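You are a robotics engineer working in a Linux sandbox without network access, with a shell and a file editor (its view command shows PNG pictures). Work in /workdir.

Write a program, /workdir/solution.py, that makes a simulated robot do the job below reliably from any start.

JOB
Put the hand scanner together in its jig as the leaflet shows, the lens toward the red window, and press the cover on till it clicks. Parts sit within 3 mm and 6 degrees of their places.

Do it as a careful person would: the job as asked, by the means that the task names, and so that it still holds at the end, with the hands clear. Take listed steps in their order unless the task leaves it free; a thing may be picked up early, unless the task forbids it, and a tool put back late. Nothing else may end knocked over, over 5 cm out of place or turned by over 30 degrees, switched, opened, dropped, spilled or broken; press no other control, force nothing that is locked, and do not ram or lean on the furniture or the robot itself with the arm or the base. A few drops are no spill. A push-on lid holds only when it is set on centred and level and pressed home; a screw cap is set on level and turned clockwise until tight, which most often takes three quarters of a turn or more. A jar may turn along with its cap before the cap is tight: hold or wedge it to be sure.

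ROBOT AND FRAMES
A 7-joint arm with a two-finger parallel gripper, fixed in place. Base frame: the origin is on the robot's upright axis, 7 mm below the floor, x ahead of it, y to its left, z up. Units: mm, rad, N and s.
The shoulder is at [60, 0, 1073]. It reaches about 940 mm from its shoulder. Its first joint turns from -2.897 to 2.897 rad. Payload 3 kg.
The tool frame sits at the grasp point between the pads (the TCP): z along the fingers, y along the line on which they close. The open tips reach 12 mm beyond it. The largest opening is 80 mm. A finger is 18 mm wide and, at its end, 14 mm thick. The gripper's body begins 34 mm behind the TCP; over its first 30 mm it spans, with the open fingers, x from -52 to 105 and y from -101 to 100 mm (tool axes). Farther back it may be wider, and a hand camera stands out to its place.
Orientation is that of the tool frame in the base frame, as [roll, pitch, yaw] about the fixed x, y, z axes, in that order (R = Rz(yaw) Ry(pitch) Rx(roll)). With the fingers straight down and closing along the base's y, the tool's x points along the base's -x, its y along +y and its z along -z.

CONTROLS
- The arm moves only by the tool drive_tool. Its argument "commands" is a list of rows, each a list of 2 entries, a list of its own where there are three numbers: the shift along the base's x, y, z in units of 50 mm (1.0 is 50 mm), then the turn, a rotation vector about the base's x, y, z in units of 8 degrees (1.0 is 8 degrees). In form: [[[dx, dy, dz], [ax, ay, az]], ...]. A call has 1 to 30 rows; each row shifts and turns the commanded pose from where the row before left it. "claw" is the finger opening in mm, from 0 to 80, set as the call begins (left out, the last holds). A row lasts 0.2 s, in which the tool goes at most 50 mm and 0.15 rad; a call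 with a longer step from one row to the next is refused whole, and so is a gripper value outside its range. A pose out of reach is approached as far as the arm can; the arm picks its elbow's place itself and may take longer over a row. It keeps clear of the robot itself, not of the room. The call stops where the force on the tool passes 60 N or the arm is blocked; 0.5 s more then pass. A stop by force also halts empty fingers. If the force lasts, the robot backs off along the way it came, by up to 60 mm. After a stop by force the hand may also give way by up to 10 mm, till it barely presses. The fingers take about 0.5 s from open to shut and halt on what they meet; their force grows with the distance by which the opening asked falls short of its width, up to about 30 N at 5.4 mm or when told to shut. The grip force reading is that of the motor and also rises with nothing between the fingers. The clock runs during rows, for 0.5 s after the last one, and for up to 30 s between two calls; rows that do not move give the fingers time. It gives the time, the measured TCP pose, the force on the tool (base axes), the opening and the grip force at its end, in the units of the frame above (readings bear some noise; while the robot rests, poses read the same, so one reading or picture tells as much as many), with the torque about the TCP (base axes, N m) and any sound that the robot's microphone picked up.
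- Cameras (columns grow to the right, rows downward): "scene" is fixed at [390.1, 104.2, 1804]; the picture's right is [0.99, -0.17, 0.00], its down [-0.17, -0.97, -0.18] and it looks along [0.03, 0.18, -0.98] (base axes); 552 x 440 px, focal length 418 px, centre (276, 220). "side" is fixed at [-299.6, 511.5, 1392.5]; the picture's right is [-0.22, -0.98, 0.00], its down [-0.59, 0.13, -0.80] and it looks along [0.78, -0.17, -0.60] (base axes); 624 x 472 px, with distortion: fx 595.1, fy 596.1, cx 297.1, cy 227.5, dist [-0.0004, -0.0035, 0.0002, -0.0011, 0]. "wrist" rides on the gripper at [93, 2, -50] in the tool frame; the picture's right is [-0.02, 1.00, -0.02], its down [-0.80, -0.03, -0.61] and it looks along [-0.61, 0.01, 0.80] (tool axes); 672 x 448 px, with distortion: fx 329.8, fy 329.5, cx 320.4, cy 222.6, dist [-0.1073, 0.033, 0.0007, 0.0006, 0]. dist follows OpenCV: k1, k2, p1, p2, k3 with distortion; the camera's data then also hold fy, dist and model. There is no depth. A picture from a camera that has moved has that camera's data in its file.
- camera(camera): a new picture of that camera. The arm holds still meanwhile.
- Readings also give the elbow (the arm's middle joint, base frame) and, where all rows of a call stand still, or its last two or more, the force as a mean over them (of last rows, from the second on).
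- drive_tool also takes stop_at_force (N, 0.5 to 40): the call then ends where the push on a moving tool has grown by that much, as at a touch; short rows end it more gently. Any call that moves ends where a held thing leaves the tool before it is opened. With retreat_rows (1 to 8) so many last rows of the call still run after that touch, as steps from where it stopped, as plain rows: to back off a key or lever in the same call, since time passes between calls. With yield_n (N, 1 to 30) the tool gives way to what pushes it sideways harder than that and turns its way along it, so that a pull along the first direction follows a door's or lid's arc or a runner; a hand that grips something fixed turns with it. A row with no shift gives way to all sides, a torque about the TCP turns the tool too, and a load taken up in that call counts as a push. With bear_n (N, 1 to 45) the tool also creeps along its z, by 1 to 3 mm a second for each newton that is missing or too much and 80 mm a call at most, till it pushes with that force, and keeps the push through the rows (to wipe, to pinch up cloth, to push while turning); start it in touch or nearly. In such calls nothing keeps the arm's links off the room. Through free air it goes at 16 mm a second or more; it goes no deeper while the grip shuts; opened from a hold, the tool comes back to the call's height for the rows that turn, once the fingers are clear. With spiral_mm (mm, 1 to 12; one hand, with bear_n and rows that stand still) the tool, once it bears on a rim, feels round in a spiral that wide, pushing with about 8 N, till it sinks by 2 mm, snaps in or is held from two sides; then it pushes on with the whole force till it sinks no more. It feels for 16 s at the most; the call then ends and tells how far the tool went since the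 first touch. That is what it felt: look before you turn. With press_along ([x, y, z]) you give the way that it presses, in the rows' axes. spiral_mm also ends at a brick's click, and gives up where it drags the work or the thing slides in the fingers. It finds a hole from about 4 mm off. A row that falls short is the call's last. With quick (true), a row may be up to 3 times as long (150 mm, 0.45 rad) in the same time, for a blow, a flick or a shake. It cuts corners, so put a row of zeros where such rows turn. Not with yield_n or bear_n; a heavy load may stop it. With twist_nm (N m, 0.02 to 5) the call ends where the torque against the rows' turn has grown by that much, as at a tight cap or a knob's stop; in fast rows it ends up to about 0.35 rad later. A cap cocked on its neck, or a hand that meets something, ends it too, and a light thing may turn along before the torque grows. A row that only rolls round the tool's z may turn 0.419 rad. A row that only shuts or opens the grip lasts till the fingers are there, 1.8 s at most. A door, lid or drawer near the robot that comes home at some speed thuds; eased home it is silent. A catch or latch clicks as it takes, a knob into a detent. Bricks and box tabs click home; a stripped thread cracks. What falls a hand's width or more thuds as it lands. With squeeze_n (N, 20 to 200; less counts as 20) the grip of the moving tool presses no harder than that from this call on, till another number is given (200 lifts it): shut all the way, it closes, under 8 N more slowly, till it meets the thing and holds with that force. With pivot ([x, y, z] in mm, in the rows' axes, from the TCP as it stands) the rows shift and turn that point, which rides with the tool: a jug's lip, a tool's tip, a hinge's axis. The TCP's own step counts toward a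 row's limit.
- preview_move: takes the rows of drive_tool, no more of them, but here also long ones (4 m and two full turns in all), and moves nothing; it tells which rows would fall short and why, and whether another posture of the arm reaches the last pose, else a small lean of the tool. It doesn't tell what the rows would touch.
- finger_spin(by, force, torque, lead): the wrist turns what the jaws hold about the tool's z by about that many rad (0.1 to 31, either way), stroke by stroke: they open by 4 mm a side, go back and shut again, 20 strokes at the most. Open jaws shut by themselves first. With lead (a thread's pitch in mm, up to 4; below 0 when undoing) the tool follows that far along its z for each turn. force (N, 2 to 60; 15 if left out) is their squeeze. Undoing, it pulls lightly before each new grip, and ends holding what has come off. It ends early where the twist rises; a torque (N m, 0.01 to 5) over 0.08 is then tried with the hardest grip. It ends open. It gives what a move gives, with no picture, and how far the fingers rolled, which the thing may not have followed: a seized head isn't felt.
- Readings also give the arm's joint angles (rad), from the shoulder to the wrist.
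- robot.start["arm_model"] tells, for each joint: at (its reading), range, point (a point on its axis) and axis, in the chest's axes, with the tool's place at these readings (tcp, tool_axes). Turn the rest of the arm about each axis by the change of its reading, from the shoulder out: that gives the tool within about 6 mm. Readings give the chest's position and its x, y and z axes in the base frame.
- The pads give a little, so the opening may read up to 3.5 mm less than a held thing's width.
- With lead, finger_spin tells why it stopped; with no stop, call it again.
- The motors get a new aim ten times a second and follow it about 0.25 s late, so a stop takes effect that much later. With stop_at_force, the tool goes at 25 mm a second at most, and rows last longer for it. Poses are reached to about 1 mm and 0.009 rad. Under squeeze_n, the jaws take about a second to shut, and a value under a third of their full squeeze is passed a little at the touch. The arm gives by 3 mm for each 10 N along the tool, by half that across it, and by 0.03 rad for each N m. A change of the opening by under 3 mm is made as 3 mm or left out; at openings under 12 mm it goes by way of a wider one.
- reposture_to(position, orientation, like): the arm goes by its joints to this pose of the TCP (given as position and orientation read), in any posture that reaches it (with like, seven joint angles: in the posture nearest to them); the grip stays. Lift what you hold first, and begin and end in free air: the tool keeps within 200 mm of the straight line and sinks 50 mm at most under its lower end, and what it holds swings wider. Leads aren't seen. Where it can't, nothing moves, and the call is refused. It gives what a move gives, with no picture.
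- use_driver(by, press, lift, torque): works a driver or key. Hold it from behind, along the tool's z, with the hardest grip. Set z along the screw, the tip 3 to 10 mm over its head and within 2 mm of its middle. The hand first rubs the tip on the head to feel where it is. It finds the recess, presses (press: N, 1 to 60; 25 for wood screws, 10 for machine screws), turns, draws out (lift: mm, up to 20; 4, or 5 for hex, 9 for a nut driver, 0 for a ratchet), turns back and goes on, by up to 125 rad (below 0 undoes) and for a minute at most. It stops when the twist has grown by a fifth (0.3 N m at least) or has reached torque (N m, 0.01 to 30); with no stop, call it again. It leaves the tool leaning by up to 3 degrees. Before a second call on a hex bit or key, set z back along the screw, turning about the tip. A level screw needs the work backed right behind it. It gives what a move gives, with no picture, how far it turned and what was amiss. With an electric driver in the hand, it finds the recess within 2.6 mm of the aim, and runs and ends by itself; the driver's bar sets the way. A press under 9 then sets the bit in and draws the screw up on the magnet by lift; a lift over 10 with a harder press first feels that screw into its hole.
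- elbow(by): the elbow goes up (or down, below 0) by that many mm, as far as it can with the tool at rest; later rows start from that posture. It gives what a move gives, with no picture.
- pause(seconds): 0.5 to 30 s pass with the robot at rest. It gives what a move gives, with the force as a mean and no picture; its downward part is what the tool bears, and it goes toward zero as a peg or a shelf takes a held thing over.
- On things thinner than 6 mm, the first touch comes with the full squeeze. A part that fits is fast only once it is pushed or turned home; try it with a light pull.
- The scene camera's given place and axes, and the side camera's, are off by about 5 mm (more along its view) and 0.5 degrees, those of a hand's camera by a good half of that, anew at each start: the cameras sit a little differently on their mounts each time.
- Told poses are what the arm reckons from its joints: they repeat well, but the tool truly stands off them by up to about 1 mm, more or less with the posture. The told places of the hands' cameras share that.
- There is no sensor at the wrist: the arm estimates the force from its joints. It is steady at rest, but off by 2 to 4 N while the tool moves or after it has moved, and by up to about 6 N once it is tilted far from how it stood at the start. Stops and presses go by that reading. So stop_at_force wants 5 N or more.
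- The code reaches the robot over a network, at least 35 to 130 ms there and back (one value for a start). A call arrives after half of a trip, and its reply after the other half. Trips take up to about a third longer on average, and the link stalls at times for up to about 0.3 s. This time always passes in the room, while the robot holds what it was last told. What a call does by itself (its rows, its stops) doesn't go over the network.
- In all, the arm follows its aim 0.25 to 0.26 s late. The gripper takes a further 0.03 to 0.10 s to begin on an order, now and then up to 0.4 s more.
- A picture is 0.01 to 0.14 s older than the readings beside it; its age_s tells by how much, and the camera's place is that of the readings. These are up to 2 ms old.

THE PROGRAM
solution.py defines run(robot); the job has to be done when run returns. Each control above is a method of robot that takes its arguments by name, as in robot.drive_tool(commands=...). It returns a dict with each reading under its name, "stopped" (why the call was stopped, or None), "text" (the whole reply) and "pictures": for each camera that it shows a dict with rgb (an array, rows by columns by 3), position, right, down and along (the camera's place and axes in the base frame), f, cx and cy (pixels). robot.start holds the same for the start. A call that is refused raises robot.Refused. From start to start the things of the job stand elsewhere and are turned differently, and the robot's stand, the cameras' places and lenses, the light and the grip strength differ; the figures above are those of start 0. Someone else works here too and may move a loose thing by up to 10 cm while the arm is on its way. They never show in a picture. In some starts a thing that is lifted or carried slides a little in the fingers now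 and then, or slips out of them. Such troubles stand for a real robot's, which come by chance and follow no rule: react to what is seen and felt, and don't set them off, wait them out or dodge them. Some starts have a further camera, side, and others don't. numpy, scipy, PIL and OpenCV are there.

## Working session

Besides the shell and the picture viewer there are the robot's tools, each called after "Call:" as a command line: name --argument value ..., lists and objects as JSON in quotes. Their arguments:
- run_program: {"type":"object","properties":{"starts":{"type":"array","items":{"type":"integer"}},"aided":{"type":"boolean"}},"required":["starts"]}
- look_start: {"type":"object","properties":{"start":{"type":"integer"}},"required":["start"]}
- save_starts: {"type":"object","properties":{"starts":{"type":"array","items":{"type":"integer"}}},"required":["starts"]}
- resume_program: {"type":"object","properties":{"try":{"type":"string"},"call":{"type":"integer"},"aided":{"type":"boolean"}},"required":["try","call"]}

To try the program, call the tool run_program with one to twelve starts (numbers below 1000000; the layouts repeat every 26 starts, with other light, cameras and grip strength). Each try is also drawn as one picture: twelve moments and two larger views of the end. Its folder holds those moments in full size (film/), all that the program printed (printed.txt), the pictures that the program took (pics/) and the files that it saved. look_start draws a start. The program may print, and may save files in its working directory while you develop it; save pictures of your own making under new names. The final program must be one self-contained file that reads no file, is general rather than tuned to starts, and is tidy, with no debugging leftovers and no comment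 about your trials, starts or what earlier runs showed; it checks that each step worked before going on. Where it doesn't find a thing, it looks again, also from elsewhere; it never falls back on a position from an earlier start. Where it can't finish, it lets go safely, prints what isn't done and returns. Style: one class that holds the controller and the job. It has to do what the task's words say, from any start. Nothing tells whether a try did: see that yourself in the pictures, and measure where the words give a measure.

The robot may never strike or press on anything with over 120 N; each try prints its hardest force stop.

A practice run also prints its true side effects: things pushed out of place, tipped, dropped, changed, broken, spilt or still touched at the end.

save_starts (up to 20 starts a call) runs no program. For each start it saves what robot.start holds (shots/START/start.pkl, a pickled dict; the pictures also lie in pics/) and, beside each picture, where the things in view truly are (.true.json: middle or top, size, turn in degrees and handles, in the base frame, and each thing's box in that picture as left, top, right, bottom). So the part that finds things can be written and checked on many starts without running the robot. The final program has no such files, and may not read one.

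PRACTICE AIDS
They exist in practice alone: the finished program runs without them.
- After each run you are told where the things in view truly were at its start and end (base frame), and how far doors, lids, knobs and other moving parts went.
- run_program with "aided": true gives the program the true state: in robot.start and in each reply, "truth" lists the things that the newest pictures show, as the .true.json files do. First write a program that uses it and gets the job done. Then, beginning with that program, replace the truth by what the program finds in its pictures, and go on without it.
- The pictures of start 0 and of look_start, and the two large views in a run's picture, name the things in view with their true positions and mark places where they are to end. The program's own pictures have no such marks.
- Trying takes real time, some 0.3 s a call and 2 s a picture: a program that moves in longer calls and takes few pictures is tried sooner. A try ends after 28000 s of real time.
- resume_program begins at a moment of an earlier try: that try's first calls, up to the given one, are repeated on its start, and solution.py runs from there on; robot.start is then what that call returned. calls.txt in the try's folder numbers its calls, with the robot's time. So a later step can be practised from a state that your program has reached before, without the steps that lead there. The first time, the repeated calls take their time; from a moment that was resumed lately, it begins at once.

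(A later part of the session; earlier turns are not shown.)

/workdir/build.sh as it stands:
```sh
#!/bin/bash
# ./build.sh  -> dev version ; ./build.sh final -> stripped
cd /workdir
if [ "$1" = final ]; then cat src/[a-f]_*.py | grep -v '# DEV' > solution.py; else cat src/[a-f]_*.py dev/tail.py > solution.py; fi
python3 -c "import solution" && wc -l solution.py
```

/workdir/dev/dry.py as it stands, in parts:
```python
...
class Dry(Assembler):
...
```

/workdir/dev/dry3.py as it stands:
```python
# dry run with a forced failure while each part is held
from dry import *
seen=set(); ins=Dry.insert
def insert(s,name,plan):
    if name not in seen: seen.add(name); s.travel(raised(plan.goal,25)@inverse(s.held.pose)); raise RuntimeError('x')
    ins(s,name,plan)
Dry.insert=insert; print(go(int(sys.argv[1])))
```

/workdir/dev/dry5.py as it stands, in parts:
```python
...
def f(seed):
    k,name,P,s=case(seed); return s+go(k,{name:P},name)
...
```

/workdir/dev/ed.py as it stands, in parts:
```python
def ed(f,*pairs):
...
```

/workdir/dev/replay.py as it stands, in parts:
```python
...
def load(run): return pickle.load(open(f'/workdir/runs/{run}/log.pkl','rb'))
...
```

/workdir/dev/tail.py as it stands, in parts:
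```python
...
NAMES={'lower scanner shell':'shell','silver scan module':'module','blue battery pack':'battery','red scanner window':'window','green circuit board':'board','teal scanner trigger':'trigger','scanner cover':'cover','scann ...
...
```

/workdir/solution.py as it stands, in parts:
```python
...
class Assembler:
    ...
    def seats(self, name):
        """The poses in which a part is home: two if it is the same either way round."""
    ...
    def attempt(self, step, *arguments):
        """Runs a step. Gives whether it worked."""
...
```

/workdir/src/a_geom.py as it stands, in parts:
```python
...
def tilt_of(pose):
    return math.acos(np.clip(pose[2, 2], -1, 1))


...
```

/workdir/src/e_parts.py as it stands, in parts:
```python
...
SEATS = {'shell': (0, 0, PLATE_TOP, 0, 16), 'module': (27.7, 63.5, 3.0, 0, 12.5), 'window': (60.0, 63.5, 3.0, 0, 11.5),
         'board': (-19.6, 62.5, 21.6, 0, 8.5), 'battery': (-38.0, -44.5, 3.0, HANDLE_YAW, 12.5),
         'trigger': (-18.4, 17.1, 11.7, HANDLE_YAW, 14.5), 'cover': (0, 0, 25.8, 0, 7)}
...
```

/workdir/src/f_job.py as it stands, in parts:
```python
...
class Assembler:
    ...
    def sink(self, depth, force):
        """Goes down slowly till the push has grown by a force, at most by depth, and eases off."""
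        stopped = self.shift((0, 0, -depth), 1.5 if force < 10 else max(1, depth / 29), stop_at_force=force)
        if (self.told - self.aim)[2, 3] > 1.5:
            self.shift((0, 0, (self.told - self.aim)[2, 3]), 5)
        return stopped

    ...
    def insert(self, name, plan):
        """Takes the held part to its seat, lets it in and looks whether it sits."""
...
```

```bash
cd /workdir; grep -n "^def short_of" -A16 src/e_parts.py | cut -d- -f2-; grep -n "^def make_grips" -B32 -A50 src/e_parts.py | cut -d- -f2- ; cd dev;  export OMP_NUM_THREADS=1 OPENBLAS_NUM_THREADS=1; cat > t5.py <<'E'
from dry5 import *
old=Dry.say
def say(s,*a):
    if a[0] in('aside','PLAN','drag','TROUBLE'): print(*map(solution._f,a),'| now tilt',round(math.degrees(tilt_of(s.poses[a[1]]))) if a[1] in s.poses else '')
    old(s,*a)
Dry.say=say
f(int(sys.argv[1]))
E
python3 t5.py 19
```

```text
209:def short_of(shape, rest, start):
    """How far a part has to be turned toward a rest: squat ones tip over the last of the way."""
    spare = math.acos(np.clip(rest[2, :3] @ start[2, :3], -1, 1)) - 1.2
    tips = 0 < spare < {'trigger': 0.45, 'board': 1.15}.get(shape.name, 0)
    return rest @ twist(turn=unit(np.cross(start[2, :3], rest[2, :3])) * spare * tips)


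def right_way_round(views, shape, pose, floor, others):
    """Tries the turns in which a part has much the same outline and is not sunk in the floor. Gives the
    best pose and its match. The board's plain back matches more easily than its front."""
    def rating(fit):
        sunk = carry(fit[0], shape.corners)[:, 2].min() < floor - 6
        return fit[1] - sunk - 0.15 * (shape.name == 'board' and fit[0][2, 2] < -0.9)

    rolls, spins = {'module': (4, 2), 'board': (2, 4)}.get(shape.name, (1, 1))
    poses = [turned_about(pose, shape.blocks[0].mean(0), (0, 2 * PI * roll / rolls, 0), (0, 0, 2 * PI * spin / spins))
             for roll in range(rolls) for spin in range(spins)]


def cheapest(plans):
    return min([NO_PLAN, *plans], key=lambda plan: plan.cost)


def grip_faces(name):
    """Pairs of faces to grip: their middle, the turn that puts y across them, their distance, half
    their extent in x and z, the places along x to try, and how much a grip there is disliked."""
    across, flat, along_handle = (0, 0, PI / 2), (PI / 2, 0, 0), (0, 0, PI / 2 + HANDLE_YAW)
    casing = [((-25.4, 6.2, 12.9), along_handle, 46, (12, 12.4), [0, -12, -23, -30, -45, -70], 0),
              ((22, 63.5, 12.9), (0, 0, 0), 58, (12, 12.4), [3, 10, 36], 1)]
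    knob = [((0, -2.2, 9.7), (0, 0, yaw), 14.6, (7, 7.4), [0], 0) for yaw in np.arange(4) * PI / 4]
    return {'shell': casing, 'cover': casing,
            'module': [((2.8, 0, 27), across, 41.6, (10, 11.4), [0, -3, 3], 0),
                       ((0, 0, 19.5), (0, 0, 0), 27.3, (18, 19), [0, -7, 7], 0),
                       ((0, 0, 19.5), flat, 38.5, (18, 13.6), [0], 1)],
            'window': [((0, 0, 20.4), across, 3, (20.3, 20.3), [0, -8, 8], 0),
                       ((0, 0, 20.4), (0, 0, 0), 40.5, (1.5, 20.3), [0], 2),
                       ((0, 0, 20.4), flat, 40.5, (1.5, 20.3), [0], 2)],
            'board': [*knob,
                      ((0, 0, 1.4), (0, 0, 0), 36.7, (18, 0.9), [0], 3),
                      ((0, 0, 1.4), across, 39.1, (18, 0.9), [0], 3)],
            'battery': [((0, 0, 20), across, 20.3, (35, 19.5), [0, -5, 5, -14, 14], 0),
                        ((0, 0, 20), (0, 0, 0), 70.4, (10, 19.5), [0], 2),
                        ((0, 0, 20), flat, 39, (10, 35), [0], 2)],
            'trigger': [((17, -6.8, 13.7), (0, 0, 0), 22.6, (12, 13.1), [0, 3], 0),
                        ((12, -5.6, 13.7), (0, 0, 0), 25.2, (17, 13.1), [0, 6], 8),
                        ((10.9, 1.4, 13.7), (0, 0, PI / 2 + 0.127), 36, (7, 13.1), [-2], 2),
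                        ((15, -6, 13.7), flat, 26.2, (14, 11), [0], 1)]}[name]


407:def make_grips(name, size):
    """Every way to hold a part: the tool's pose in the part's axes, the width, and a cost."""
    grips, pad = [], lattice(np.arange(-8.5, 9), [0], np.arange(-7.5, TIP))
    for middle, turn, width, half, places, cost in grip_faces(name):
        half, holds = size * np.array(half), []
        for pitch, place in itertools.product(np.arange(36) * PI / 18, size * np.array(places)):
            edge = 1 / max(abs(math.sin(pitch)) / half[0], abs(math.cos(pitch)) / half[1])
            slant = twist((place, 0, 0), (0, pitch, 0)) @ DOWN
            for bite in range(6, 21, 1 if width < 5 else 2):
                hold = slant @ planar(z=bite - edge - TIP)
                spots = carry(hold, pad)[:, [0, 2]] - (0 if name in SMALL else place, 0)
                share = (np.abs(spots) < np.maximum(half, 5)).all(1).mean()
                if share > 0.15:
                    holds.append((hold, abs(hold[0, 3]) / 15 + 0.45 / share ** 2, False))
            if name == 'window' and width > 5 and abs(slant[0, 2]) > 0.5:
                corner = carry(slant, (9 * np.sign(round(slant[0, 0] * slant[0, 2], 3)), 0, TIP))
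                holds += [(nudged(slant, (depth * np.sign(slant[0, 2]), 0, along) - corner), 6 - depth / 2, True)
                          for depth, along in itertools.product((-1, 0), (-11, 0, 11))]
        for (hold, extra, shallow), way in itertools.product(holds, (0, PI)):
            hold = twist(size * np.array(middle), turn) @ hold @ planar(yaw=way)
            grips.append(Record(approach=hold, hold=hold, span=size * width, width=size * width,
                                cost=cost + extra, shallow=shallow, rough=False))
    return grips


def rough_grips(shape, grips, pose):
    """The grips, approached askew and off centre with the fingers wider open, which then push a part
    that lies in this pose into line."""
    rough = []
    for grip in (grip for grip in grips if tilt_of(pose @ grip.hold @ DOWN) < 1):
        for skew, shift in lattice(np.linspace(-0.75, 0.75, 7), np.linspace(-1, 1, 5)):
            approach = inverse(pose) @ nudged(pose @ grip.hold, turn=(0, 0, skew))
            approach = approach @ planar(y=shift * (35 - grip.width / 2))
            span = min(76, 2 * np.abs(carry(inverse(approach), shape.corners)[:, 1]).max())
            cost = grip.cost + 6 * abs(skew) + 3 * abs(shift)
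            rough.append(changed(grip, approach=approach, span=span, cost=cost, rough=True))
    return rough
```

```bash
cd /workdir/dev;  export OMP_NUM_THREADS=1 OPENBLAS_NUM_THREADS=1; sed -i "s/ else '')$/ else '',file=sys.stderr)/" t5.py; python3 t5.py 19 2>&1
```

```text
aside board 14.65 [-140.8 45.7 15.1] 31.79 False 29.49 60.73 | now tilt 129
aside board 16.46 [-132.1 54.1 14.8] 31.79 False 39.27 129.49 | now tilt 61
aside board 13.28 [-140.8 45.7 15.1] 31.79 False 29.49 60.73 | now tilt 129
aside board 16.73 [-129.9 51.9 14.8] 31.79 False 29.27 129.49 | now tilt 61
aside board 16.35 [-140.8 45.7 15.1] 31.79 False 29.49 60.73 | now tilt 129
aside board 19.78 [-135.0 54.9 14.8] 31.79 False 39.27 129.49 | now tilt 61
aside board 13.45 [-140.8 45.7 15.1] 31.79 False 29.49 60.73 | now tilt 129
aside board 21.12 [-132.1 54.1 14.8] 31.79 False 29.27 129.49 | now tilt 61
aside board 13.46 [-140.8 45.7 15.1] 31.79 False 39.49 60.73 | now tilt 129
```

```bash
cd /workdir; cat >> solution.py <<'E'
RESUME=True
def PRE(a):
    a.poses['window']=a.seats('window')[0]
    a.attempt(a.inspect,'window')
E
```

```text
(no output)
```

Call:
resume_program --try "039_start78" --call 131 --aided true

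```text
start 78: the program ran to its end; ended at 861 s after 340 calls; force stops 0; side effects: none; picture: runs/041_start78/film.png
truly, at the start (base frame, mm): lower scanner shell middle [388.0, 549.0, 761.0], turned 58.0 degrees; silver scan module middle [321.0, 704.0, 764.0], turned 120.0 degrees; blue battery pack middle [209.0, 621.0, 764.0], turned 11.0 degrees; red scanner window middle [694.0, 178.0, 769.0], turned 50.0 degrees; green circuit board middle [750.0, 72.0, 755.0], turned 87.0 degrees; teal scanner trigger middle [633.0, 170.0, 759.0], turned 177.0 degrees; scanner cover middle [627.0, 303.0, 758.0], turned -38.0 degrees
truly, at the end (base frame, mm): lower scanner shell middle [527.0, 430.0, 769.0], turned -43.0 degrees; silver scan module middle [584.0, 452.0, 774.0], turned -43.0 degrees; blue battery pack middle [477.0, 425.0, 775.0], turned -57.0 degrees; red scanner window middle [602.0, 434.0, 775.0], turned 136.0 degrees; green circuit board middle [551.0, 481.0, 781.0], turned -43.0 degrees; teal scanner trigger middle [527.0, 439.0, 776.0], turned -59.0 degrees; scanner cover middle [526.0, 430.0, 788.0], turned -43.0 degrees; scanner leaflet middle [617.0, 581.0, 893.0], turned -43.0 degrees; light switch rocker middle [874.0, 437.0, 1200.0], turned to 7.0 degrees (shut -7.0, open 7.0)
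truly, parts that move: light switch rocker turns from -7 (shut) to 7 (open) degrees: 7 at the start, 7 to 7 on the way, 7 at the end; brown order box inner wall turns from 90 (shut) to 0 (open) degrees: -0 at the start, -0 to -0 on the way, -0 at the end; brown order box wall top turns from 90 (shut) to 0 (open) degrees: -0 at the start, -0 to -0 on the way, -0 at the end; brown order box front wall turns from 90 (shut) to 0 (open) degrees: -0 at the start, -0 to -0 on the way, -0 at the end; brown order box left front ear turns from 90 (shut) to 0 (open) degrees: -0 at the start, -0 to -0 on the way, -0 at the end; brown order box right front ear turns from 90 (shut) to 0 (open) degrees: -0 at the start, -0 to -0 on the way, -0 at the end; brown order box left side turns from 90 (shut) to 0 (open) degrees: 0 at the start, 0 to 0 on the way, 0 at the end
Trouble: the window is not where it was.
Done: the scanner is together.
```

```bash
cd /workdir; ./build.sh; cd dev; export OMP_NUM_THREADS=1; cat yawh.py | head -20; cat > tre.py <<'E'
from replay import *
import glob
for f in sorted(glob.glob('/workdir/runs/*/log.pkl')):
    r=f.split('/')[-2]
    if r[:3] not in sys.argv[2:]: continue
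    L=load(r); T={}; H=[]
    for n,c in enumerate(L['calls'],1):
        for t in c[2].get('truth') or (): T[NAMES.get(t['name'],t['name'])]=t
        name=sys.argv[1]
        if name in T and 'shell' in T and any(NAMES.get(t['name'])==name for t in c[2].get('truth') or ()):
            t,s=T[name],T['shell']
            if math.dist(t['centre'],s['centre'])<17 if name=='trigger' else math.dist(t['centre'][:2],s['centre'][:2])<90 and t['centre'][2]-s['centre'][2]<15:
                v=(round((t['yaw']-s['yaw']-math.degrees(SEATS[name][3])+90)%180-90),t['tilt'])
                if not H or max(abs(v[0]-H[-1][1][0]),abs(v[1]-H[-1][1][1]))>1: H.append((n,v))
    print(r[:3],r[9:],'k%.2f'%L['size'],' '.join(f'{n}:{v[0]},{v[1]}' for n,v in H[-4:]),'END',v if H else None)
E
python3 tre.py trigger 030 039 041 028
```

```text
2067 solution.py
# yawh.py part RUN_S.. : changes of true yaw (relative to shell) and tilt after the part first sat
from replay import *
import re
nm=sys.argv[1]
for r in sys.argv[2:]:
    run=r.replace('_','_start'); L=load(run); say=open(f'/workdir/runs/{run}/say.txt').read(); n0=int(re.search(rf'^(\d+) sits {nm}',say,re.M)[1]); T={}; last=None; out=[]
    marks={int(m[1]):m[2] for m in re.finditer(r'^(\d+) (PLAN \w+|lowered|pushed|pressed)',say,re.M)}
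    for n,(c,k,o) in enumerate(L['calls'],1):
        for t in o.get('truth') or (): T[NAMES.get(t['name'])]=t
        if n>=n0-8:
            v=(round((T[nm]['yaw']-T['shell']['yaw']+90)%180-90),T[nm]['tilt'])
            if v!=last: out.append(f'{n}:{v}')
            if n in marks: out.append(f'<{marks[n]}>')
            last=v
    print(r,*out)
028 50 k0.87 244:1,2 246:2,4 END (1, 4)
028 51 k0.92 198:0,2 200:1,4 END (1, 4)
028 52 k0.86 213:0,2 215:1,4 END (1, 4)
028 53 k1.00 236:-1,0 238:0,4 END (0, 4)
028 54 k0.92 186:0,2 188:0,4 END (0, 4)
028 55 k0.93 194:0,0 196:0,4 END (0, 4)
028 56 k0.87 314:-2,2 316:-2,4 END (-1, 4)
028 57 k0.95 190:0,1 192:0,4 END (0, 4)
028 58 k0.90  END None
028 59 k0.91 232:-1,0 248:-1,3 281:0,1 283:1,4 END (2, 4)
028 63 k0.96 238:-2,0 240:-2,4 END (-2, 4)
028 67 k0.87 192:0,2 194:-2,4 END (-2, 4)
030 60 k0.88 234:0,1 236:1,4 262:4,4 END (4, 4)
030 61 k0.93 300:0,2 302:0,4 END (0, 4)
030 62 k0.99 232:-1,1 234:0,4 END (0, 4)
030 64 k0.91 211:-1,1 213:0,4 END (0, 4)
030 65 k0.90 212:0,2 214:1,4 END (1, 4)
030 66 k0.88 193:-2,1 195:-1,4 END (-2, 4)
030 68 k0.88 228:0,2 230:0,4 END (0, 4)
030 69 k0.87 345:0,1 347:0,4 END (0, 4)
030 70 k0.98 192:-1,0 194:0,4 220:2,4 END (2, 4)
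030 71 k0.97 214:0,1 216:0,4 END (0, 4)
030 72 k0.93 250:-2,1 252:-2,4 END (-1, 4)
030 73 k0.99 254:0,1 256:1,4 END (1, 4)
039 111 k0.91 333:0,2 335:0,4 END (0, 4)
039 115 k0.97 299:0,2 301:0,4 END (0, 4)
039 76 k0.87 275:0,2 277:0,4 END (0, 4)
039 78 k0.86  END None
039 84 k0.90 287:0,2 289:1,4 END (1, 4)
039 85 k0.91 298:0,2 300:0,4 END (0, 4)
039 89 k0.97 372:-2,1 374:-1,4 END (0, 4)
039 94 k0.88 273:0,2 275:0,4 END (0, 4)
041 78 k0.86 275:-1,1 277:-1,4 END (-2, 4)
```

```bash
cd /workdir; for r in 030_start60 030_start70; do grep -v " still " runs/$r/say.txt | awk '/PLAN cover/{f=1} f' | cut -c1-150 | grep -v "refit cover"; done; cd dev; python3 - <<'E'
from replay import *
L=load('030_start60')
for n in range(256,268):
    c=L['calls'][n-1]; o=c[2]
    print(n,c[0][:5],o.get('position'),o.get('contact_force'),[(NAMES[x['name']][:3],x['centre'],x['yaw'],x['tilt']) for x in o.get('truth') or () if NAMES.get(x['name']) in('shell','cover','trigger')])
E
grep -n "^SEATS" -A8 ../src/*.py | cut -d- -f3-
```

```text
246 PLAN cover 1.91 40.48 58.48 0 [-27.2 -14.2 16.3] 0.00 76.18
254 grip 39.60 40.48 38.30 [2.1 0.7 1.6]
256 held cover 0.87 1 [-0.3 0.3 0.0] [0.2 -0.1 0.1]
258 held cover 0.87 1 [-0.1 0.0 -0.0] [-0.0 -0.0 -0.0]
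258 out of sight shell
260 held cover 0.86 1 [-0.0 -0.0 -0.0] [0.0 -0.0 0.0]
260 out of sight shell
261 aimed [-0.2 -0.4 9.5] [-0.5 -0.1 0.0]
262 lowered [-0.8 -0.3 2.1] True [0.5 -0.1 2.0]
263 pushed [-1.0 0.4 1.6] [0.3 -0.4 2.6]
264 held cover 0.86 1 [0.0 0.0 0.0] [-0.0 0.0 0.0]
270 sits cover [[-1.0 -0.3 1.4]] 0.26 True [true [-1.0 -0.3 0.1] 0.4 0]
283   !! heard: snap
283 pressed 0.98 [-11.9 -14.0 42.3] True
288 sits cover [[-1.1 -0.0 0.1]] 0.29 True [true [-0.8 0.0 -0.2] 0.3 0]
288 cpu 138.29
203 PLAN cover 1.80 45.04 63.04 0 [-24.9 6.1 26.8] 0.00 -103.76
211 grip 43.90 45.04 39.80 [1.1 2.0 0.1]
213 held cover 0.84 1 [0.1 -2.3 -0.1] [0.5 0.0 0.3]
216 held cover 0.81 1 [0.0 -0.0 0.0] [0.1 0.0 0.1]
216 out of sight shell
218 held cover 0.81 1 [0.0 0.0 0.0] [0.0 0.0 0.0]
218 out of sight shell
219 aimed [-0.1 -0.5 10.1] [0.0 -0.2 -0.2]
220 lowered [0.1 0.0 1.9] True [1.5 0.9 -0.3]
221 pushed [0.2 0.3 1.8] [1.1 -0.1 1.2]
222 held cover 0.80 1 [-0.1 -0.0 0.0] [-0.1 -0.1 -0.1]
229 sits cover [[-0.1 0.1 1.5]] 0.22 True [true [0.4 0.2 -0.1] -0.1 0]
237   !! heard: snap
237 pressed 0.89 [-5.3 -5.2 19.2] True
242 sits cover [[0.1 -0.1 0.3]] 0.21 True [true [0.4 -0.1 -0.2] -0.1 0]
242 cpu 109.92
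256 camer None None [('she', [484.0, 445.0, 767.0], -48.0, 0), ('tri', [486.0, 454.0, 775.0], -61.0, 4), ('cov', [566.0, 313.0, 768.0], -40.0, 0)]
257 drive [454.7, 454.7, 824.1] [0.4, -0.9, 1.5] [('she', [484.0, 445.0, 767.0], -48.0, 0), ('tri', [486.0, 454.0, 775.0], -61.0, 4), ('cov', [484.0, 445.0, 819.0], -48.0, 1)]
258 camer None None [('she', [484.0, 445.0, 767.0], -48.0, 0), ('tri', [486.0, 454.0, 775.0], -61.0, 4), ('cov', [484.0, 445.0, 819.0], -48.0, 1)]
259 drive [454.9, 454.6, 806.4] [1.9, 1.2, 0.9] [('she', [484.0, 445.0, 767.0], -48.0, 0), ('tri', [486.0, 454.0, 775.0], -61.0, 4), ('cov', [484.0, 445.0, 801.0], -48.0, 1)]
260 camer None None [('she', [484.0, 445.0, 767.0], -48.0, 0), ('tri', [486.0, 454.0, 775.0], -61.0, 4), ('cov', [484.0, 445.0, 801.0], -48.0, 1)]
261 drive [454.9, 454.8, 801.3] [0.7, 1.7, 0.9] [('she', [484.0, 445.0, 767.0], -48.0, 0), ('tri', [486.0, 454.0, 775.0], -61.0, 4), ('cov', [484.0, 445.0, 796.0], -48.0, 1)]
262 drive [454.7, 455.2, 793.9] [0.5, -0.1, 2.0] [('she', [483.0, 445.0, 767.0], -48.0, 0), ('tri', [486.0, 454.0, 775.0], -58.0, 4), ('cov', [483.0, 445.0, 789.0], -48.0, 1)]
263 drive [455.0, 455.7, 793.4] [0.3, -0.4, 2.6] [('she', [484.0, 445.0, 767.0], -48.0, 0), ('tri', [486.0, 455.0, 775.0], -58.0, 4), ('cov', [484.0, 446.0, 789.0], -48.0, 0)]
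264 camer None None [('she', [484.0, 445.0, 767.0], -48.0, 0), ('tri', [486.0, 455.0, 775.0], -58.0, 4), ('cov', [484.0, 446.0, 789.0], -48.0, 0)]
265 drive [454.5, 454.9, 792.6] [0.7, 0.4, 2.3] [('she', [484.0, 445.0, 767.0], -48.0, 0), ('tri', [486.0, 455.0, 775.0], -58.0, 4), ('cov', [484.0, 446.0, 788.0], -48.0, 0)]
266 drive [455.2, 455.1, 822.7] [-0.6, 2.2, -0.3] [('she', [484.0, 445.0, 767.0], -48.0, 0), ('tri', [486.0, 455.0, 775.0], -58.0, 4), ('cov', [484.0, 446.0, 788.0], -48.0, 0)]
267 drive [448.1, 437.0, 912.7] [0.5, 1.1, 0.7] [('she', [484.0, 445.0, 767.0], -48.0, 0), ('tri', [486.0, 455.0, 775.0], -58.0, 4), ('cov', [484.0, 446.0, 788.0], -48.0, 0)]
../src/e_parts.py:360:SEATS = {'shell': (0, 0, PLATE_TOP, 0, 16), 'module': (27.7, 63.5, 3.0, 0, 12.5), 'window': (60.0, 63.5, 3.0, 0, 11.5),
         'board': (-19.6, 62.5, 21.6, 0, 8.5), 'battery': (-38.0, -44.5, 3.0, HANDLE_YAW, 12.5),
         'trigger': (-18.4, 17.1, 11.7, HANDLE_YAW, 14.5), 'cover': (0, 0, 25.8, 0, 7)}
# The parts that have to be pressed home, and the points on their tops to press.
PUSH_FITS = {'battery': [(0, 0, 39.5)], 'cover': [(-15, 25, 24.8), (15, 63, 24.8), (-38, -44, 26.1)]}
TIP = 12.0
SAG = 10.0
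BENCH_HEIGHT = 740.0
CLUTTER = 40.0
```

```bash
cd /workdir; python3 - <<'E'
import sys; sys.path.insert(0,'dev')
from ed import ed
ed('f_job.py','''1.5 if force < 10 else max(1, depth / 29)''','''np.clip(depth / 29, 1, 1.5)''')
E
./build.sh; python3 dev/lint.py; cd dev; export OMP_NUM_THREADS=1 OPENBLAS_NUM_THREADS=1; python3 dry.py 5 17 | cut -c1-200; python3 dry3.py 2 | cut -c1-200 | tail -8
```

```text
2067 solution.py
unused def run
unused def __init__
unread attrs set()
5 Done: the scanner is 12s q1,3,5 [2.  0.9 0.7] oor 0 rep 1 | 
17 Done: the scanner is 28s q1,3,5 [1.6 0.7 0.7] oor 0 rep 0 | aside trigger 8.36; aside module 5.74; aside board 9.31
2 Done: the scanner is 25s q1,3,5 [2.2 1.4 0.8] oor 0 rep 1 | TROUBLE x
```

Call:
run_program --starts '[74,75,77,79,80,81,82,83,86,87,88,136]' --aided true

```text
start 74: the program ran to its end; ended at 787 s after 496 calls; force stops 0; side effects: none; picture: runs/042_start74/film.png
truly, at the start (base frame, mm): lower scanner shell middle [351.0, 544.0, 750.0], turned -25.0 degrees; silver scan module middle [781.0, 286.0, 753.0], turned -58.0 degrees; blue battery pack middle [388.0, 731.0, 754.0], turned -2.0 degrees; red scanner window middle [694.0, 227.0, 759.0], turned 52.0 degrees; green circuit board middle [862.0, 300.0, 743.0], turned 25.0 degrees; teal scanner trigger middle [238.0, 682.0, 747.0], turned 84.0 degrees; scanner cover middle [614.0, 338.0, 747.0], turned -164.0 degrees; scanner leaflet middle [620.0, 583.0, 881.0], turned -40.0 degrees
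truly, at the end (base frame, mm): lower scanner shell middle [502.0, 443.0, 759.0], turned -40.0 degrees; silver scan module middle [566.0, 472.0, 765.0], turned -40.0 degrees; blue battery pack middle [444.0, 434.0, 766.0], turned 125.0 degrees; red scanner window middle [604.0, 433.0, 753.0], turned -40.0 degrees; green circuit board middle [527.0, 503.0, 773.0], turned -40.0 degrees; teal scanner trigger middle [502.0, 454.0, 767.0], turned -54.0 degrees; scanner cover middle [614.0, 338.0, 747.0], turned -164.0 degrees; scanner leaflet middle [620.0, 583.0, 881.0], turned -40.0 degrees; light switch rocker middle [850.0, 467.0, 1187.0], turned to 7.0 degrees (shut -7.0, open 7.0)
truly, parts that move: brown order box inner wall turns from 90 (shut) to 0 (open) degrees: -0 at the start, -0 to -0 on the way, -0 at the end; brown order box wall top turns from 90 (shut) to 0 (open) degrees: -0 at the start, -0 to -0 on the way, -0 at the end; brown order box front wall turns from 90 (shut) to 0 (open) degrees: -0 at the start, -0 to -0 on the way, -0 at the end; brown order box left front ear turns from 90 (shut) to 0 (open) degrees: -0 at the start, -0 to -0 on the way, -0 at the end; light switch rocker turns from -7 (shut) to 7 (open) degrees: 7 at the start, 7 to 7 on the way, 7 at the end
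Not done: window, cover not home.

start 75: the program ran to its end; ended at 586 s after 332 calls; force stops 0; side effects: none; picture: runs/042_start75/film.png
truly, at the start (base frame, mm): lower scanner shell middle [410.0, 696.0, 756.0], turned 30.0 degrees; silver scan module middle [235.0, 644.0, 758.0], turned -115.0 degrees; blue battery pack middle [356.0, 446.0, 759.0], turned -72.0 degrees; red scanner window middle [602.0, 85.0, 763.0], turned 28.0 degrees; green circuit board middle [759.0, 252.0, 749.0], turned 7.0 degrees; teal scanner trigger middle [616.0, 181.0, 753.0], turned 27.0 degrees; scanner cover middle [551.0, 237.0, 752.0], turned -50.0 degrees; scanner leaflet middle [612.0, 464.0, 884.0], turned -54.0 degrees
truly, at the end (base frame, mm): lower scanner shell middle [467.0, 370.0, 763.0], turned -54.0 degrees; silver scan module middle [528.0, 381.0, 769.0], turned -54.0 degrees; blue battery pack middle [416.0, 374.0, 769.0], turned -68.0 degrees; red scanner window middle [543.0, 361.0, 769.0], turned -54.0 degrees; green circuit board middle [501.0, 417.0, 775.0], turned -54.0 degrees; teal scanner trigger middle [469.0, 380.0, 770.0], turned -69.0 degrees; scanner cover middle [467.0, 370.0, 783.0], turned -54.0 degrees; scanner leaflet middle [612.0, 464.0, 884.0], turned -54.0 degrees
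truly, parts that move: brown order box inner wall turns from 90 (shut) to 0 (open) degrees: -0 at the start, -0 to -0 on the way, -0 at the end; brown order box wall top turns from 90 (shut) to 0 (open) degrees: -0 at the start, -0 to -0 on the way, -0 at the end; brown order box front wall turns from 90 (shut) to 0 (open) degrees: -0 at the start, -0 to -0 on the way, -0 at the end; brown order box left front ear turns from 90 (shut) to 0 (open) degrees: -0 at the start, -0 to -0 on the way, -0 at the end; brown order box left side turns from 90 (shut) to 0 (open) degrees: 0 at the start, 0 to 0 on the way, 0 at the end
Done: the scanner is together.

start 77: the program ran to its end; ended at 720 s after 392 calls; force stops 0; side effects: none; picture: runs/042_start77/film.png
truly, at the start (base frame, mm): lower scanner shell middle [325.0, 820.0, 754.0], turned 143.0 degrees; silver scan module middle [237.0, 691.0, 756.0], turned -110.0 degrees; blue battery pack middle [347.0, 600.0, 757.0], turned -113.0 degrees; red scanner window middle [586.0, 237.0, 761.0], turned 41.0 degrees; green circuit board middle [620.0, 130.0, 746.0], turned 54.0 degrees; teal scanner trigger middle [581.0, 184.0, 751.0], turned 145.0 degrees; scanner cover middle [525.0, 344.0, 750.0], turned -165.0 degrees; button tin middle [585.0, -120.0, 748.0], turned -43.0 degrees
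truly, at the end (base frame, mm): lower scanner shell middle [436.0, 489.0, 762.0], turned -49.0 degrees; silver scan module middle [500.0, 505.0, 767.0], turned -49.0 degrees; blue battery pack middle [382.0, 488.0, 768.0], turned -63.0 degrees; red scanner window middle [517.0, 485.0, 768.0], turned -49.0 degrees; green circuit board middle [469.0, 540.0, 774.0], turned -49.0 degrees; teal scanner trigger middle [438.0, 498.0, 769.0], turned -63.0 degrees; scanner cover middle [436.0, 489.0, 782.0], turned -49.0 degrees; scanner leaflet middle [574.0, 608.0, 888.0], turned -49.0 degrees; light switch rocker middle [783.0, 458.0, 1191.0], turned to 7.0 degrees (shut -7.0, open 7.0)
truly, parts that move: brown order box inner wall turns from 90 (shut) to 0 (open) degrees: -0 at the start, -0 to -0 on the way, -0 at the end; brown order box wall top turns from 90 (shut) to 0 (open) degrees: -0 at the start, -0 to -0 on the way, -0 at the end; brown order box front wall turns from 90 (shut) to 0 (open) degrees: -0 at the start, -0 to -0 on the way, -0 at the end; brown order box left front ear turns from 90 (shut) to 0 (open) degrees: -0 at the start, -0 to -0 on the way, -0 at the end; brown order box right front ear turns from 90 (shut) to 0 (open) degrees: -0 at the start, -0 to -0 on the way, -0 at the end; light switch rocker turns from -7 (shut) to 7 (open) degrees: 7 at the start, 7 to 7 on the way, 7 at the end; brown order box left side turns from 90 (shut) to 0 (open) degrees: 0 at the start, 0 to 0 on the way, 0 at the end
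Trouble: the module slipped out of the fingers.
Done: the scanner is together.

start 79: the program ran to its end; ended at 794 s after 434 calls; force stops 0; side effects: none; picture: runs/042_start79/film.png
truly, at the start (base frame, mm): lower scanner shell middle [501.0, 381.0, 750.0], turned -47.0 degrees; silver scan module middle [49.0, 628.0, 753.0], turned 83.0 degrees; blue battery pack middle [261.0, 788.0, 753.0], turned -75.0 degrees; red scanner window middle [543.0, 252.0, 758.0], turned 64.0 degrees; green circuit board middle [660.0, 462.0, 742.0], turned -97.0 degrees; teal scanner trigger middle [704.0, 271.0, 747.0], turned 54.0 degrees; scanner cover middle [185.0, 618.0, 746.0], turned -136.0 degrees; shoelace pack middle [650.0, 136.0, 743.0], turned 24.0 degrees; light switch rocker middle [709.0, 517.0, 1186.0], turned to 7.0 degrees (shut -7.0, open 7.0); scanner leaflet middle [475.0, 650.0, 872.0], turned -41.0 degrees
truly, at the end (base frame, mm): lower scanner shell middle [362.0, 497.0, 758.0], turned -41.0 degrees; silver scan module middle [427.0, 525.0, 764.0], turned -42.0 degrees; blue battery pack middle [304.0, 489.0, 765.0], turned 125.0 degrees; red scanner window middle [449.0, 506.0, 766.0], turned -41.0 degrees; green circuit board middle [388.0, 557.0, 772.0], turned -41.0 degrees; teal scanner trigger middle [362.0, 509.0, 766.0], turned -56.0 degrees; scanner cover middle [361.0, 497.0, 781.0], turned -41.0 degrees; scanner leaflet middle [475.0, 650.0, 872.0], turned -41.0 degrees
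truly, parts that move: light switch rocker turns from -7 (shut) to 7 (open) degrees: 7 at the start, 7 to 7 on the way, 7 at the end; brown order box inner wall turns from 90 (shut) to 0 (open) degrees: -0 at the start, -0 to -0 on the way, -0 at the end; brown order box wall top turns from 90 (shut) to 0 (open) degrees: -0 at the start, -0 to -0 on the way, -0 at the end; brown order box front wall turns from 90 (shut) to 0 (open) degrees: -0 at the start, -0 to -0 on the way, -0 at the end; brown order box left front ear turns from 90 (shut) to 0 (open) degrees: -0 at the start, -0 to -0 on the way, -0 at the end; brown order box right front ear turns from 90 (shut) to 0 (open) degrees: -0 at the start, -0 to -0 on the way, -0 at the end; brown order box left side turns from 90 (shut) to 0 (open) degrees: 0 at the start, 0 to 0 on the way, 0 at the end
Trouble: the shell slipped out of the fingers.
Trouble: the shell slipped out of the fingers.
Trouble: the board slipped out of the fingers.
Trouble: the trigger is not where it was.
Done: the scanner is together.

start 80: the program ran to its end; ended at 536 s after 326 calls; force stops 0; side effects: none; picture: runs/042_start80/film.png
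truly, at the start (base frame, mm): lower scanner shell middle [406.0, 509.0, 752.0], turned 35.0 degrees; silver scan module middle [297.0, 622.0, 755.0], turned -92.0 degrees; blue battery pack middle [375.0, 725.0, 755.0], turned 33.0 degrees; red scanner window middle [589.0, 65.0, 760.0], turned 24.0 degrees; green circuit board middle [670.0, 68.0, 745.0], turned 70.0 degrees; teal scanner trigger middle [761.0, 93.0, 749.0], turned 174.0 degrees; scanner cover middle [582.0, 191.0, 749.0], turned 97.0 degrees; scanner leaflet middle [644.0, 455.0, 887.0], turned -58.0 degrees; light switch rocker middle [827.0, 275.0, 1190.0], turned to 7.0 degrees (shut -7.0, open 7.0)
truly, at the end (base frame, mm): lower scanner shell middle [489.0, 358.0, 760.0], turned -58.0 degrees; silver scan module middle [554.0, 365.0, 766.0], turned -58.0 degrees; blue battery pack middle [436.0, 365.0, 766.0], turned -72.0 degrees; red scanner window middle [569.0, 342.0, 767.0], turned 123.0 degrees; green circuit board middle [529.0, 404.0, 773.0], turned -59.0 degrees; teal scanner trigger middle [492.0, 367.0, 768.0], turned -72.0 degrees; scanner cover middle [489.0, 358.0, 781.0], turned -58.0 degrees; scanner leaflet middle [644.0, 455.0, 887.0], turned -58.0 degrees
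truly, parts that move: light switch rocker turns from -7 (shut) to 7 (open) degrees: 7 at the start, 7 to 7 on the way, 7 at the end; brown order box inner wall turns from 90 (shut) to 0 (open) degrees: -0 at the start, -0 to -0 on the way, -0 at the end; brown order box wall top turns from 90 (shut) to 0 (open) degrees: -0 at the start, -0 to -0 on the way, -0 at the end; brown order box front wall turns from 90 (shut) to 0 (open) degrees: -0 at the start, -0 to -0 on the way, -0 at the end; brown order box left front ear turns from 90 (shut) to 0 (open) degrees: -0 at the start, -0 to -0 on the way, -0 at the end; brown order box right front ear turns from 90 (shut) to 0 (open) degrees: -0 at the start, -0 to -0 on the way, -0 at the end; brown order box left side turns from 90 (shut) to 0 (open) degrees: 0 at the start, 0 to 0 on the way, 0 at the end
Trouble: the trigger is not where it was.
Done: the scanner is together.

start 81: the program ran to its end; ended at 766 s after 475 calls; force stops 0; side effects: none; picture: runs/042_start81/film.png
truly, at the start (base frame, mm): lower scanner shell middle [654.0, 342.0, 755.0], turned 100.0 degrees; silver scan module middle [769.0, 206.0, 758.0], turned 46.0 degrees; blue battery pack middle [438.0, 768.0, 758.0], turned -63.0 degrees; red scanner window middle [661.0, 211.0, 763.0], turned 50.0 degrees; green circuit board middle [762.0, 140.0, 748.0], turned 148.0 degrees; teal scanner trigger middle [266.0, 676.0, 752.0], turned 131.0 degrees; scanner cover middle [348.0, 575.0, 752.0], turned -109.0 degrees; button tin middle [654.0, -108.0, 750.0], turned 9.0 degrees; shoelace pack middle [816.0, -10.0, 749.0], turned 41.0 degrees; brown order box inner wall middle [817.0, -87.0, 741.0], turned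 to -0.0 degrees (shut 90.0, open 0.0); brown order box right front ear middle [771.0, -215.0, 741.0], turned to -0.0 degrees (shut 90.0, open 0.0); brown order box wall top middle [838.0, -108.0, 741.0], turned to -0.0 degrees (shut 90.0, open 0.0); brown order box front wall middle [859.0, -129.0, 741.0], turned to -0.0 degrees (shut 90.0, open 0.0)
truly, at the end (base frame, mm): lower scanner shell middle [513.0, 467.0, 763.0], turned -46.0 degrees; silver scan module middle [575.0, 487.0, 769.0], turned -46.0 degrees; blue battery pack middle [459.0, 463.0, 769.0], turned 120.0 degrees; red scanner window middle [595.0, 467.0, 770.0], turned 133.0 degrees; green circuit board middle [543.0, 520.0, 776.0], turned -46.0 degrees; teal scanner trigger middle [514.0, 476.0, 770.0], turned -59.0 degrees; scanner cover middle [513.0, 467.0, 784.0], turned -46.0 degrees; scanner leaflet middle [654.0, 582.0, 892.0], turned -47.0 degrees
truly, parts that move: brown order box inner wall turns from 90 (shut) to 0 (open) degrees: -0 at the start, -0 to -0 on the way, -0 at the end; brown order box right front ear turns from 90 (shut) to 0 (open) degrees: -0 at the start, -0 to -0 on the way, -0 at the end; brown order box wall top turns from 90 (shut) to 0 (open) degrees: -0 at the start, -0 to -0 on the way, -0 at the end; brown order box front wall turns from 90 (shut) to 0 (open) degrees: -0 at the start, -0 to -0 on the way, -0 at the end; brown order box left front ear turns from 90 (shut) to 0 (open) degrees: -0 at the start, -0 to -0 on the way, -0 at the end; light switch rocker turns from -7 (shut) to 7 (open) degrees: 7 at the start, 7 to 7 on the way, 7 at the end; brown order box left side turns from 90 (shut) to 0 (open) degrees: 0 at the start, 0 to 0 on the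 way, 0 at the end
Trouble: the cover does not go in.
Trouble: the window is not where it was.
Done: the scanner is together.

start 82: the program ran to its end; ended at 560 s after 333 calls; force stops 0; side effects: none; picture: runs/042_start82/film.png
truly, at the start (base frame, mm): lower scanner shell middle [367.0, 605.0, 761.0], turned 44.0 degrees; silver scan module middle [384.0, 784.0, 764.0], turned -169.0 degrees; blue battery pack middle [781.0, 297.0, 764.0], turned 1.0 degrees; red scanner window middle [586.0, 173.0, 769.0], turned 50.0 degrees; green circuit board middle [694.0, 231.0, 755.0], turned -92.0 degrees; teal scanner trigger middle [303.0, 756.0, 759.0], turned 97.0 degrees; scanner cover middle [530.0, 289.0, 758.0], turned -64.0 degrees; button tin middle [579.0, -99.0, 757.0], turned 1.0 degrees; shoelace pack middle [698.0, 7.0, 757.0], turned -3.0 degrees; brown order box inner wall middle [690.0, -139.0, 749.0], turned to -0.0 degrees (shut 90.0, open 0.0); brown order box wall top middle [708.0, -163.0, 749.0], turned to -0.0 degrees (shut 90.0, open 0.0); brown order box front wall middle [726.0, -186.0, 749.0], turned to -0.0 degrees (shut 90.0, open 0.0); brown order box right front ear middle [628.0, -261.0, 749.0], turned to -0.0 degrees (shut 90.0, open 0.0)
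truly, at the end (base frame, mm): lower scanner shell middle [457.0, 448.0, 769.0], turned -53.0 degrees; silver scan module middle [518.0, 460.0, 774.0], turned -53.0 degrees; blue battery pack middle [407.0, 451.0, 775.0], turned 113.0 degrees; red scanner window middle [532.0, 439.0, 775.0], turned 127.0 degrees; green circuit board middle [490.0, 494.0, 781.0], turned -53.0 degrees; teal scanner trigger middle [460.0, 457.0, 776.0], turned -68.0 degrees; scanner cover middle [457.0, 448.0, 788.0], turned -53.0 degrees; scanner leaflet middle [611.0, 541.0, 897.0], turned -52.0 degrees
truly, parts that move: brown order box inner wall turns from 90 (shut) to 0 (open) degrees: -0 at the start, -0 to -0 on the way, -0 at the end; brown order box wall top turns from 90 (shut) to 0 (open) degrees: -0 at the start, -0 to -0 on the way, -0 at the end; brown order box front wall turns from 90 (shut) to 0 (open) degrees: -0 at the start, -0 to -0 on the way, -0 at the end; brown order box right front ear turns from 90 (shut) to 0 (open) degrees: -0 at the start, -0 to -0 on the way, -0 at the end; brown order box left front ear turns from 90 (shut) to 0 (open) degrees: -0 at the start, -0 to -0 on the way, -0 at the end
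Done: the scanner is together.

start 83: the program ran to its end; ended at 661 s after 386 calls; force stops 0; side effects: none; picture: runs/042_start83/film.png
truly, at the start (base frame, mm): lower scanner shell middle [154.0, 627.0, 761.0], turned -39.0 degrees; silver scan module middle [655.0, 399.0, 764.0], turned -1.0 degrees; blue battery pack middle [108.0, 788.0, 765.0], turned -92.0 degrees; red scanner window middle [496.0, 293.0, 769.0], turned 56.0 degrees; green circuit board middle [638.0, 335.0, 754.0], turned 150.0 degrees; teal scanner trigger middle [37.0, 716.0, 758.0], turned 136.0 degrees; scanner cover middle [424.0, 396.0, 758.0], turned -179.0 degrees; scanner leaflet middle [421.0, 669.0, 884.0], turned -37.0 degrees
truly, at the end (base frame, mm): lower scanner shell middle [311.0, 522.0, 769.0], turned -37.0 degrees; silver scan module middle [371.0, 553.0, 775.0], turned -37.0 degrees; blue battery pack middle [257.0, 510.0, 776.0], turned 129.0 degrees; red scanner window middle [394.0, 536.0, 776.0], turned 142.0 degrees; green circuit board middle [333.0, 581.0, 783.0], turned -37.0 degrees; teal scanner trigger middle [311.0, 532.0, 777.0], turned -51.0 degrees; scanner cover middle [311.0, 522.0, 791.0], turned -37.0 degrees; scanner leaflet middle [421.0, 669.0, 884.0], turned -37.0 degrees; light switch rocker middle [657.0, 566.0, 1198.0], turned to 7.0 degrees (shut -7.0, open 7.0)
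truly, parts that move: brown order box inner wall turns from 90 (shut) to 0 (open) degrees: -0 at the start, -0 to -0 on the way, -0 at the end; brown order box wall top turns from 90 (shut) to 0 (open) degrees: -0 at the start, -0 to -0 on the way, -0 at the end; brown order box front wall turns from 90 (shut) to 0 (open) degrees: -0 at the start, -0 to -0 on the way, -0 at the end; brown order box left front ear turns from 90 (shut) to 0 (open) degrees: -0 at the start, -0 to -0 on the way, -0 at the end; light switch rocker turns from -7 (shut) to 7 (open) degrees: 7 at the start, 7 to 7 on the way, 7 at the end; brown order box left side turns from 90 (shut) to 0 (open) degrees: 0 at the start, 0 to 0 on the way, 0 at the end
Trouble: the trigger slipped out of the fingers.
Done: the scanner is together.

start 86: the program ran to its end; ended at 770 s after 449 calls; force stops 0; side effects: none; picture: runs/042_start86/film.png
truly, at the start (base frame, mm): lower scanner shell middle [376.0, 536.0, 760.0], turned -27.0 degrees; silver scan module middle [382.0, 790.0, 762.0], turned -25.0 degrees; blue battery pack middle [249.0, 665.0, 763.0], turned -30.0 degrees; red scanner window middle [639.0, 181.0, 767.0], turned 30.0 degrees; green circuit board middle [772.0, 155.0, 753.0], turned 32.0 degrees; teal scanner trigger middle [792.0, 265.0, 757.0], turned 134.0 degrees; scanner cover middle [566.0, 313.0, 757.0], turned -40.0 degrees
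truly, at the end (base frame, mm): lower scanner shell middle [484.0, 446.0, 767.0], turned -48.0 degrees; silver scan module middle [543.0, 464.0, 773.0], turned -48.0 degrees; blue battery pack middle [433.0, 444.0, 773.0], turned -62.0 degrees; red scanner window middle [561.0, 445.0, 774.0], turned -48.0 degrees; green circuit board middle [513.0, 496.0, 779.0], turned -46.0 degrees; teal scanner trigger middle [485.0, 455.0, 775.0], turned -62.0 degrees; scanner cover middle [484.0, 446.0, 787.0], turned -48.0 degrees; scanner leaflet middle [614.0, 574.0, 897.0], turned -49.0 degrees
truly, parts that move: brown order box inner wall turns from 90 (shut) to 0 (open) degrees: -0 at the start, -0 to -0 on the way, -0 at the end; brown order box wall top turns from 90 (shut) to 0 (open) degrees: -0 at the start, -0 to -0 on the way, -0 at the end; brown order box front wall turns from 90 (shut) to 0 (open) degrees: -0 at the start, -0 to -0 on the way, -0 at the end; brown order box left front ear turns from 90 (shut) to 0 (open) degrees: -0 at the start, -0 to -0 on the way, -0 at the end; brown order box right front ear turns from 90 (shut) to 0 (open) degrees: -0 at the start, -0 to -0 on the way, -0 at the end; brown order box left side turns from 90 (shut) to 0 (open) degrees: 0 at the start, 0 to 0 on the way, 0 at the end
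Trouble: the board does not go in.
Trouble: the trigger is not where it was.
Done: the scanner is together.

start 87: the program ran to its end; ended at 1175 s after 650 calls; force stops 0; side effects: none; picture: runs/042_start87/film.png
truly, at the start (base frame, mm): lower scanner shell middle [710.0, 478.0, 751.0], turned 112.0 degrees; silver scan module middle [463.0, 397.0, 754.0], turned 42.0 degrees; blue battery pack middle [151.0, 793.0, 754.0], turned 58.0 degrees; red scanner window middle [560.0, 318.0, 759.0], turned 36.0 degrees; green circuit board middle [357.0, 583.0, 752.0], turned -76.0 degrees; teal scanner trigger middle [4.0, 722.0, 748.0], turned 4.0 degrees; scanner cover middle [182.0, 635.0, 748.0], turned 46.0 degrees
truly, at the end (base frame, mm): lower scanner shell middle [346.0, 555.0, 759.0], turned -36.0 degrees; silver scan module middle [404.0, 587.0, 765.0], turned -36.0 degrees; blue battery pack middle [294.0, 543.0, 765.0], turned 130.0 degrees; red scanner window middle [426.0, 570.0, 766.0], turned -37.0 degrees; green circuit board middle [365.0, 613.0, 772.0], turned -36.0 degrees; teal scanner trigger middle [346.0, 566.0, 767.0], turned -49.0 degrees; scanner cover middle [346.0, 555.0, 780.0], turned -36.0 degrees; scanner leaflet middle [441.0, 706.0, 879.0], turned -35.0 degrees; light switch rocker middle [691.0, 605.0, 1189.0], turned to 7.0 degrees (shut -7.0, open 7.0)
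truly, parts that move: brown order box inner wall turns from 90 (shut) to 0 (open) degrees: -0 at the start, -0 to -0 on the way, -0 at the end; brown order box wall top turns from 90 (shut) to 0 (open) degrees: -0 at the start, -0 to -0 on the way, -0 at the end; brown order box front wall turns from 90 (shut) to 0 (open) degrees: -0 at the start, -0 to -0 on the way, -0 at the end; brown order box left front ear turns from 90 (shut) to 0 (open) degrees: -0 at the start, -0 to -0 on the way, -0 at the end; brown order box right front ear turns from 90 (shut) to 0 (open) degrees: -0 at the start, -0 to -0 on the way, -0 at the end; light switch rocker turns from -7 (shut) to 7 (open) degrees: 7 at the start, 7 to 7 on the way, 7 at the end
Trouble: the window slipped out of the fingers.
Trouble: the board is not where it was.
Trouble: the battery slipped out of the fingers.
Done: the scanner is together.

start 88: the program ran to its end; ended at 599 s after 338 calls; force stops 0; side effects: none; picture: runs/042_start88/film.png
truly, at the start (base frame, mm): lower scanner shell middle [337.0, 529.0, 758.0], turned 164.0 degrees; silver scan module middle [787.0, 170.0, 761.0], turned 172.0 degrees; blue battery pack middle [230.0, 638.0, 762.0], turned 32.0 degrees; red scanner window middle [659.0, 185.0, 767.0], turned 48.0 degrees; green circuit board middle [715.0, 75.0, 751.0], turned 137.0 degrees; teal scanner trigger middle [241.0, 724.0, 755.0], turned -33.0 degrees; scanner cover middle [603.0, 283.0, 755.0], turned 130.0 degrees; button tin middle [665.0, -162.0, 752.0], turned -73.0 degrees
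truly, at the end (base frame, mm): lower scanner shell middle [496.0, 421.0, 767.0], turned -42.0 degrees; silver scan module middle [561.0, 447.0, 773.0], turned -42.0 degrees; blue battery pack middle [439.0, 414.0, 773.0], turned 124.0 degrees; red scanner window middle [582.0, 427.0, 774.0], turned 138.0 degrees; green circuit board middle [523.0, 480.0, 780.0], turned -42.0 degrees; teal scanner trigger middle [497.0, 432.0, 775.0], turned -56.0 degrees; scanner cover middle [496.0, 421.0, 789.0], turned -42.0 degrees; scanner leaflet middle [626.0, 550.0, 892.0], turned -44.0 degrees
truly, parts that move: brown order box inner wall turns from 90 (shut) to 0 (open) degrees: -0 at the start, -0 to -0 on the way, -0 at the end; brown order box wall top turns from 90 (shut) to 0 (open) degrees: -0 at the start, -0 to -0 on the way, -0 at the end; brown order box front wall turns from 90 (shut) to 0 (open) degrees: -0 at the start, -0 to -0 on the way, -0 at the end; light switch rocker turns from -7 (shut) to 7 (open) degrees: 7 at the start, 7 to 7 on the way, 7 at the end; brown order box left front ear turns from 90 (shut) to 0 (open) degrees: -0 at the start, -0 to -0 on the way, -0 at the end; brown order box right front ear turns from 90 (shut) to 0 (open) degrees: -0 at the start, -0 to -0 on the way, -0 at the end; brown order box left side turns from 90 (shut) to 0 (open) degrees: 0 at the start, 0 to 0 on the way, 0 at the end; brown order box right side turns from 90 (shut) to 0 (open) degrees: 0 at the start, 0 to 0 on the way, 0 at the end
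Trouble: the module slipped out of the fingers.
Done: the scanner is together.

start 136: the program ran to its end; ended at 534 s after 315 calls; force stops 0; side effects: none; picture: runs/042_start136/film.png
truly, at the start (base frame, mm): lower scanner shell middle [283.0, 566.0, 755.0], turned 15.0 degrees; silver scan module middle [62.0, 700.0, 758.0], turned -129.0 degrees; blue battery pack middle [170.0, 650.0, 758.0], turned 96.0 degrees; red scanner window middle [650.0, 298.0, 763.0], turned 66.0 degrees; green circuit board middle [636.0, 256.0, 748.0], turned 170.0 degrees; teal scanner trigger middle [786.0, 497.0, 753.0], turned -90.0 degrees; scanner cover middle [541.0, 411.0, 752.0], turned -29.0 degrees; button tin middle [653.0, 2.0, 750.0], turned 143.0 degrees
truly, at the end (base frame, mm): lower scanner shell middle [422.0, 512.0, 763.0], turned -32.0 degrees; silver scan module middle [476.0, 546.0, 768.0], turned -32.0 degrees; blue battery pack middle [373.0, 497.0, 769.0], turned -46.0 degrees; red scanner window middle [498.0, 532.0, 769.0], turned 148.0 degrees; green circuit board middle [438.0, 569.0, 775.0], turned -32.0 degrees; teal scanner trigger middle [421.0, 522.0, 770.0], turned -47.0 degrees; scanner cover middle [422.0, 512.0, 783.0], turned -32.0 degrees; scanner leaflet middle [570.0, 630.0, 878.0], turned -35.0 degrees; light switch rocker middle [762.0, 585.0, 1193.0], turned to 7.0 degrees (shut -7.0, open 7.0)
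truly, parts that move: brown order box inner wall turns from 90 (shut) to 0 (open) degrees: -0 at the start, -0 to -0 on the way, -0 at the end; light switch rocker turns from -7 (shut) to 7 (open) degrees: 7 at the start, 7 to 7 on the way, 7 at the end; brown order box wall top turns from 90 (shut) to 0 (open) degrees: -0 at the start, -0 to -0 on the way, -0 at the end; brown order box front wall turns from 90 (shut) to 0 (open) degrees: -0 at the start, -0 to -0 on the way, -0 at the end; brown order box left front ear turns from 90 (shut) to 0 (open) degrees: -0 at the start, -0 to -0 on the way, -0 at the end
Done: the scanner is together.
```

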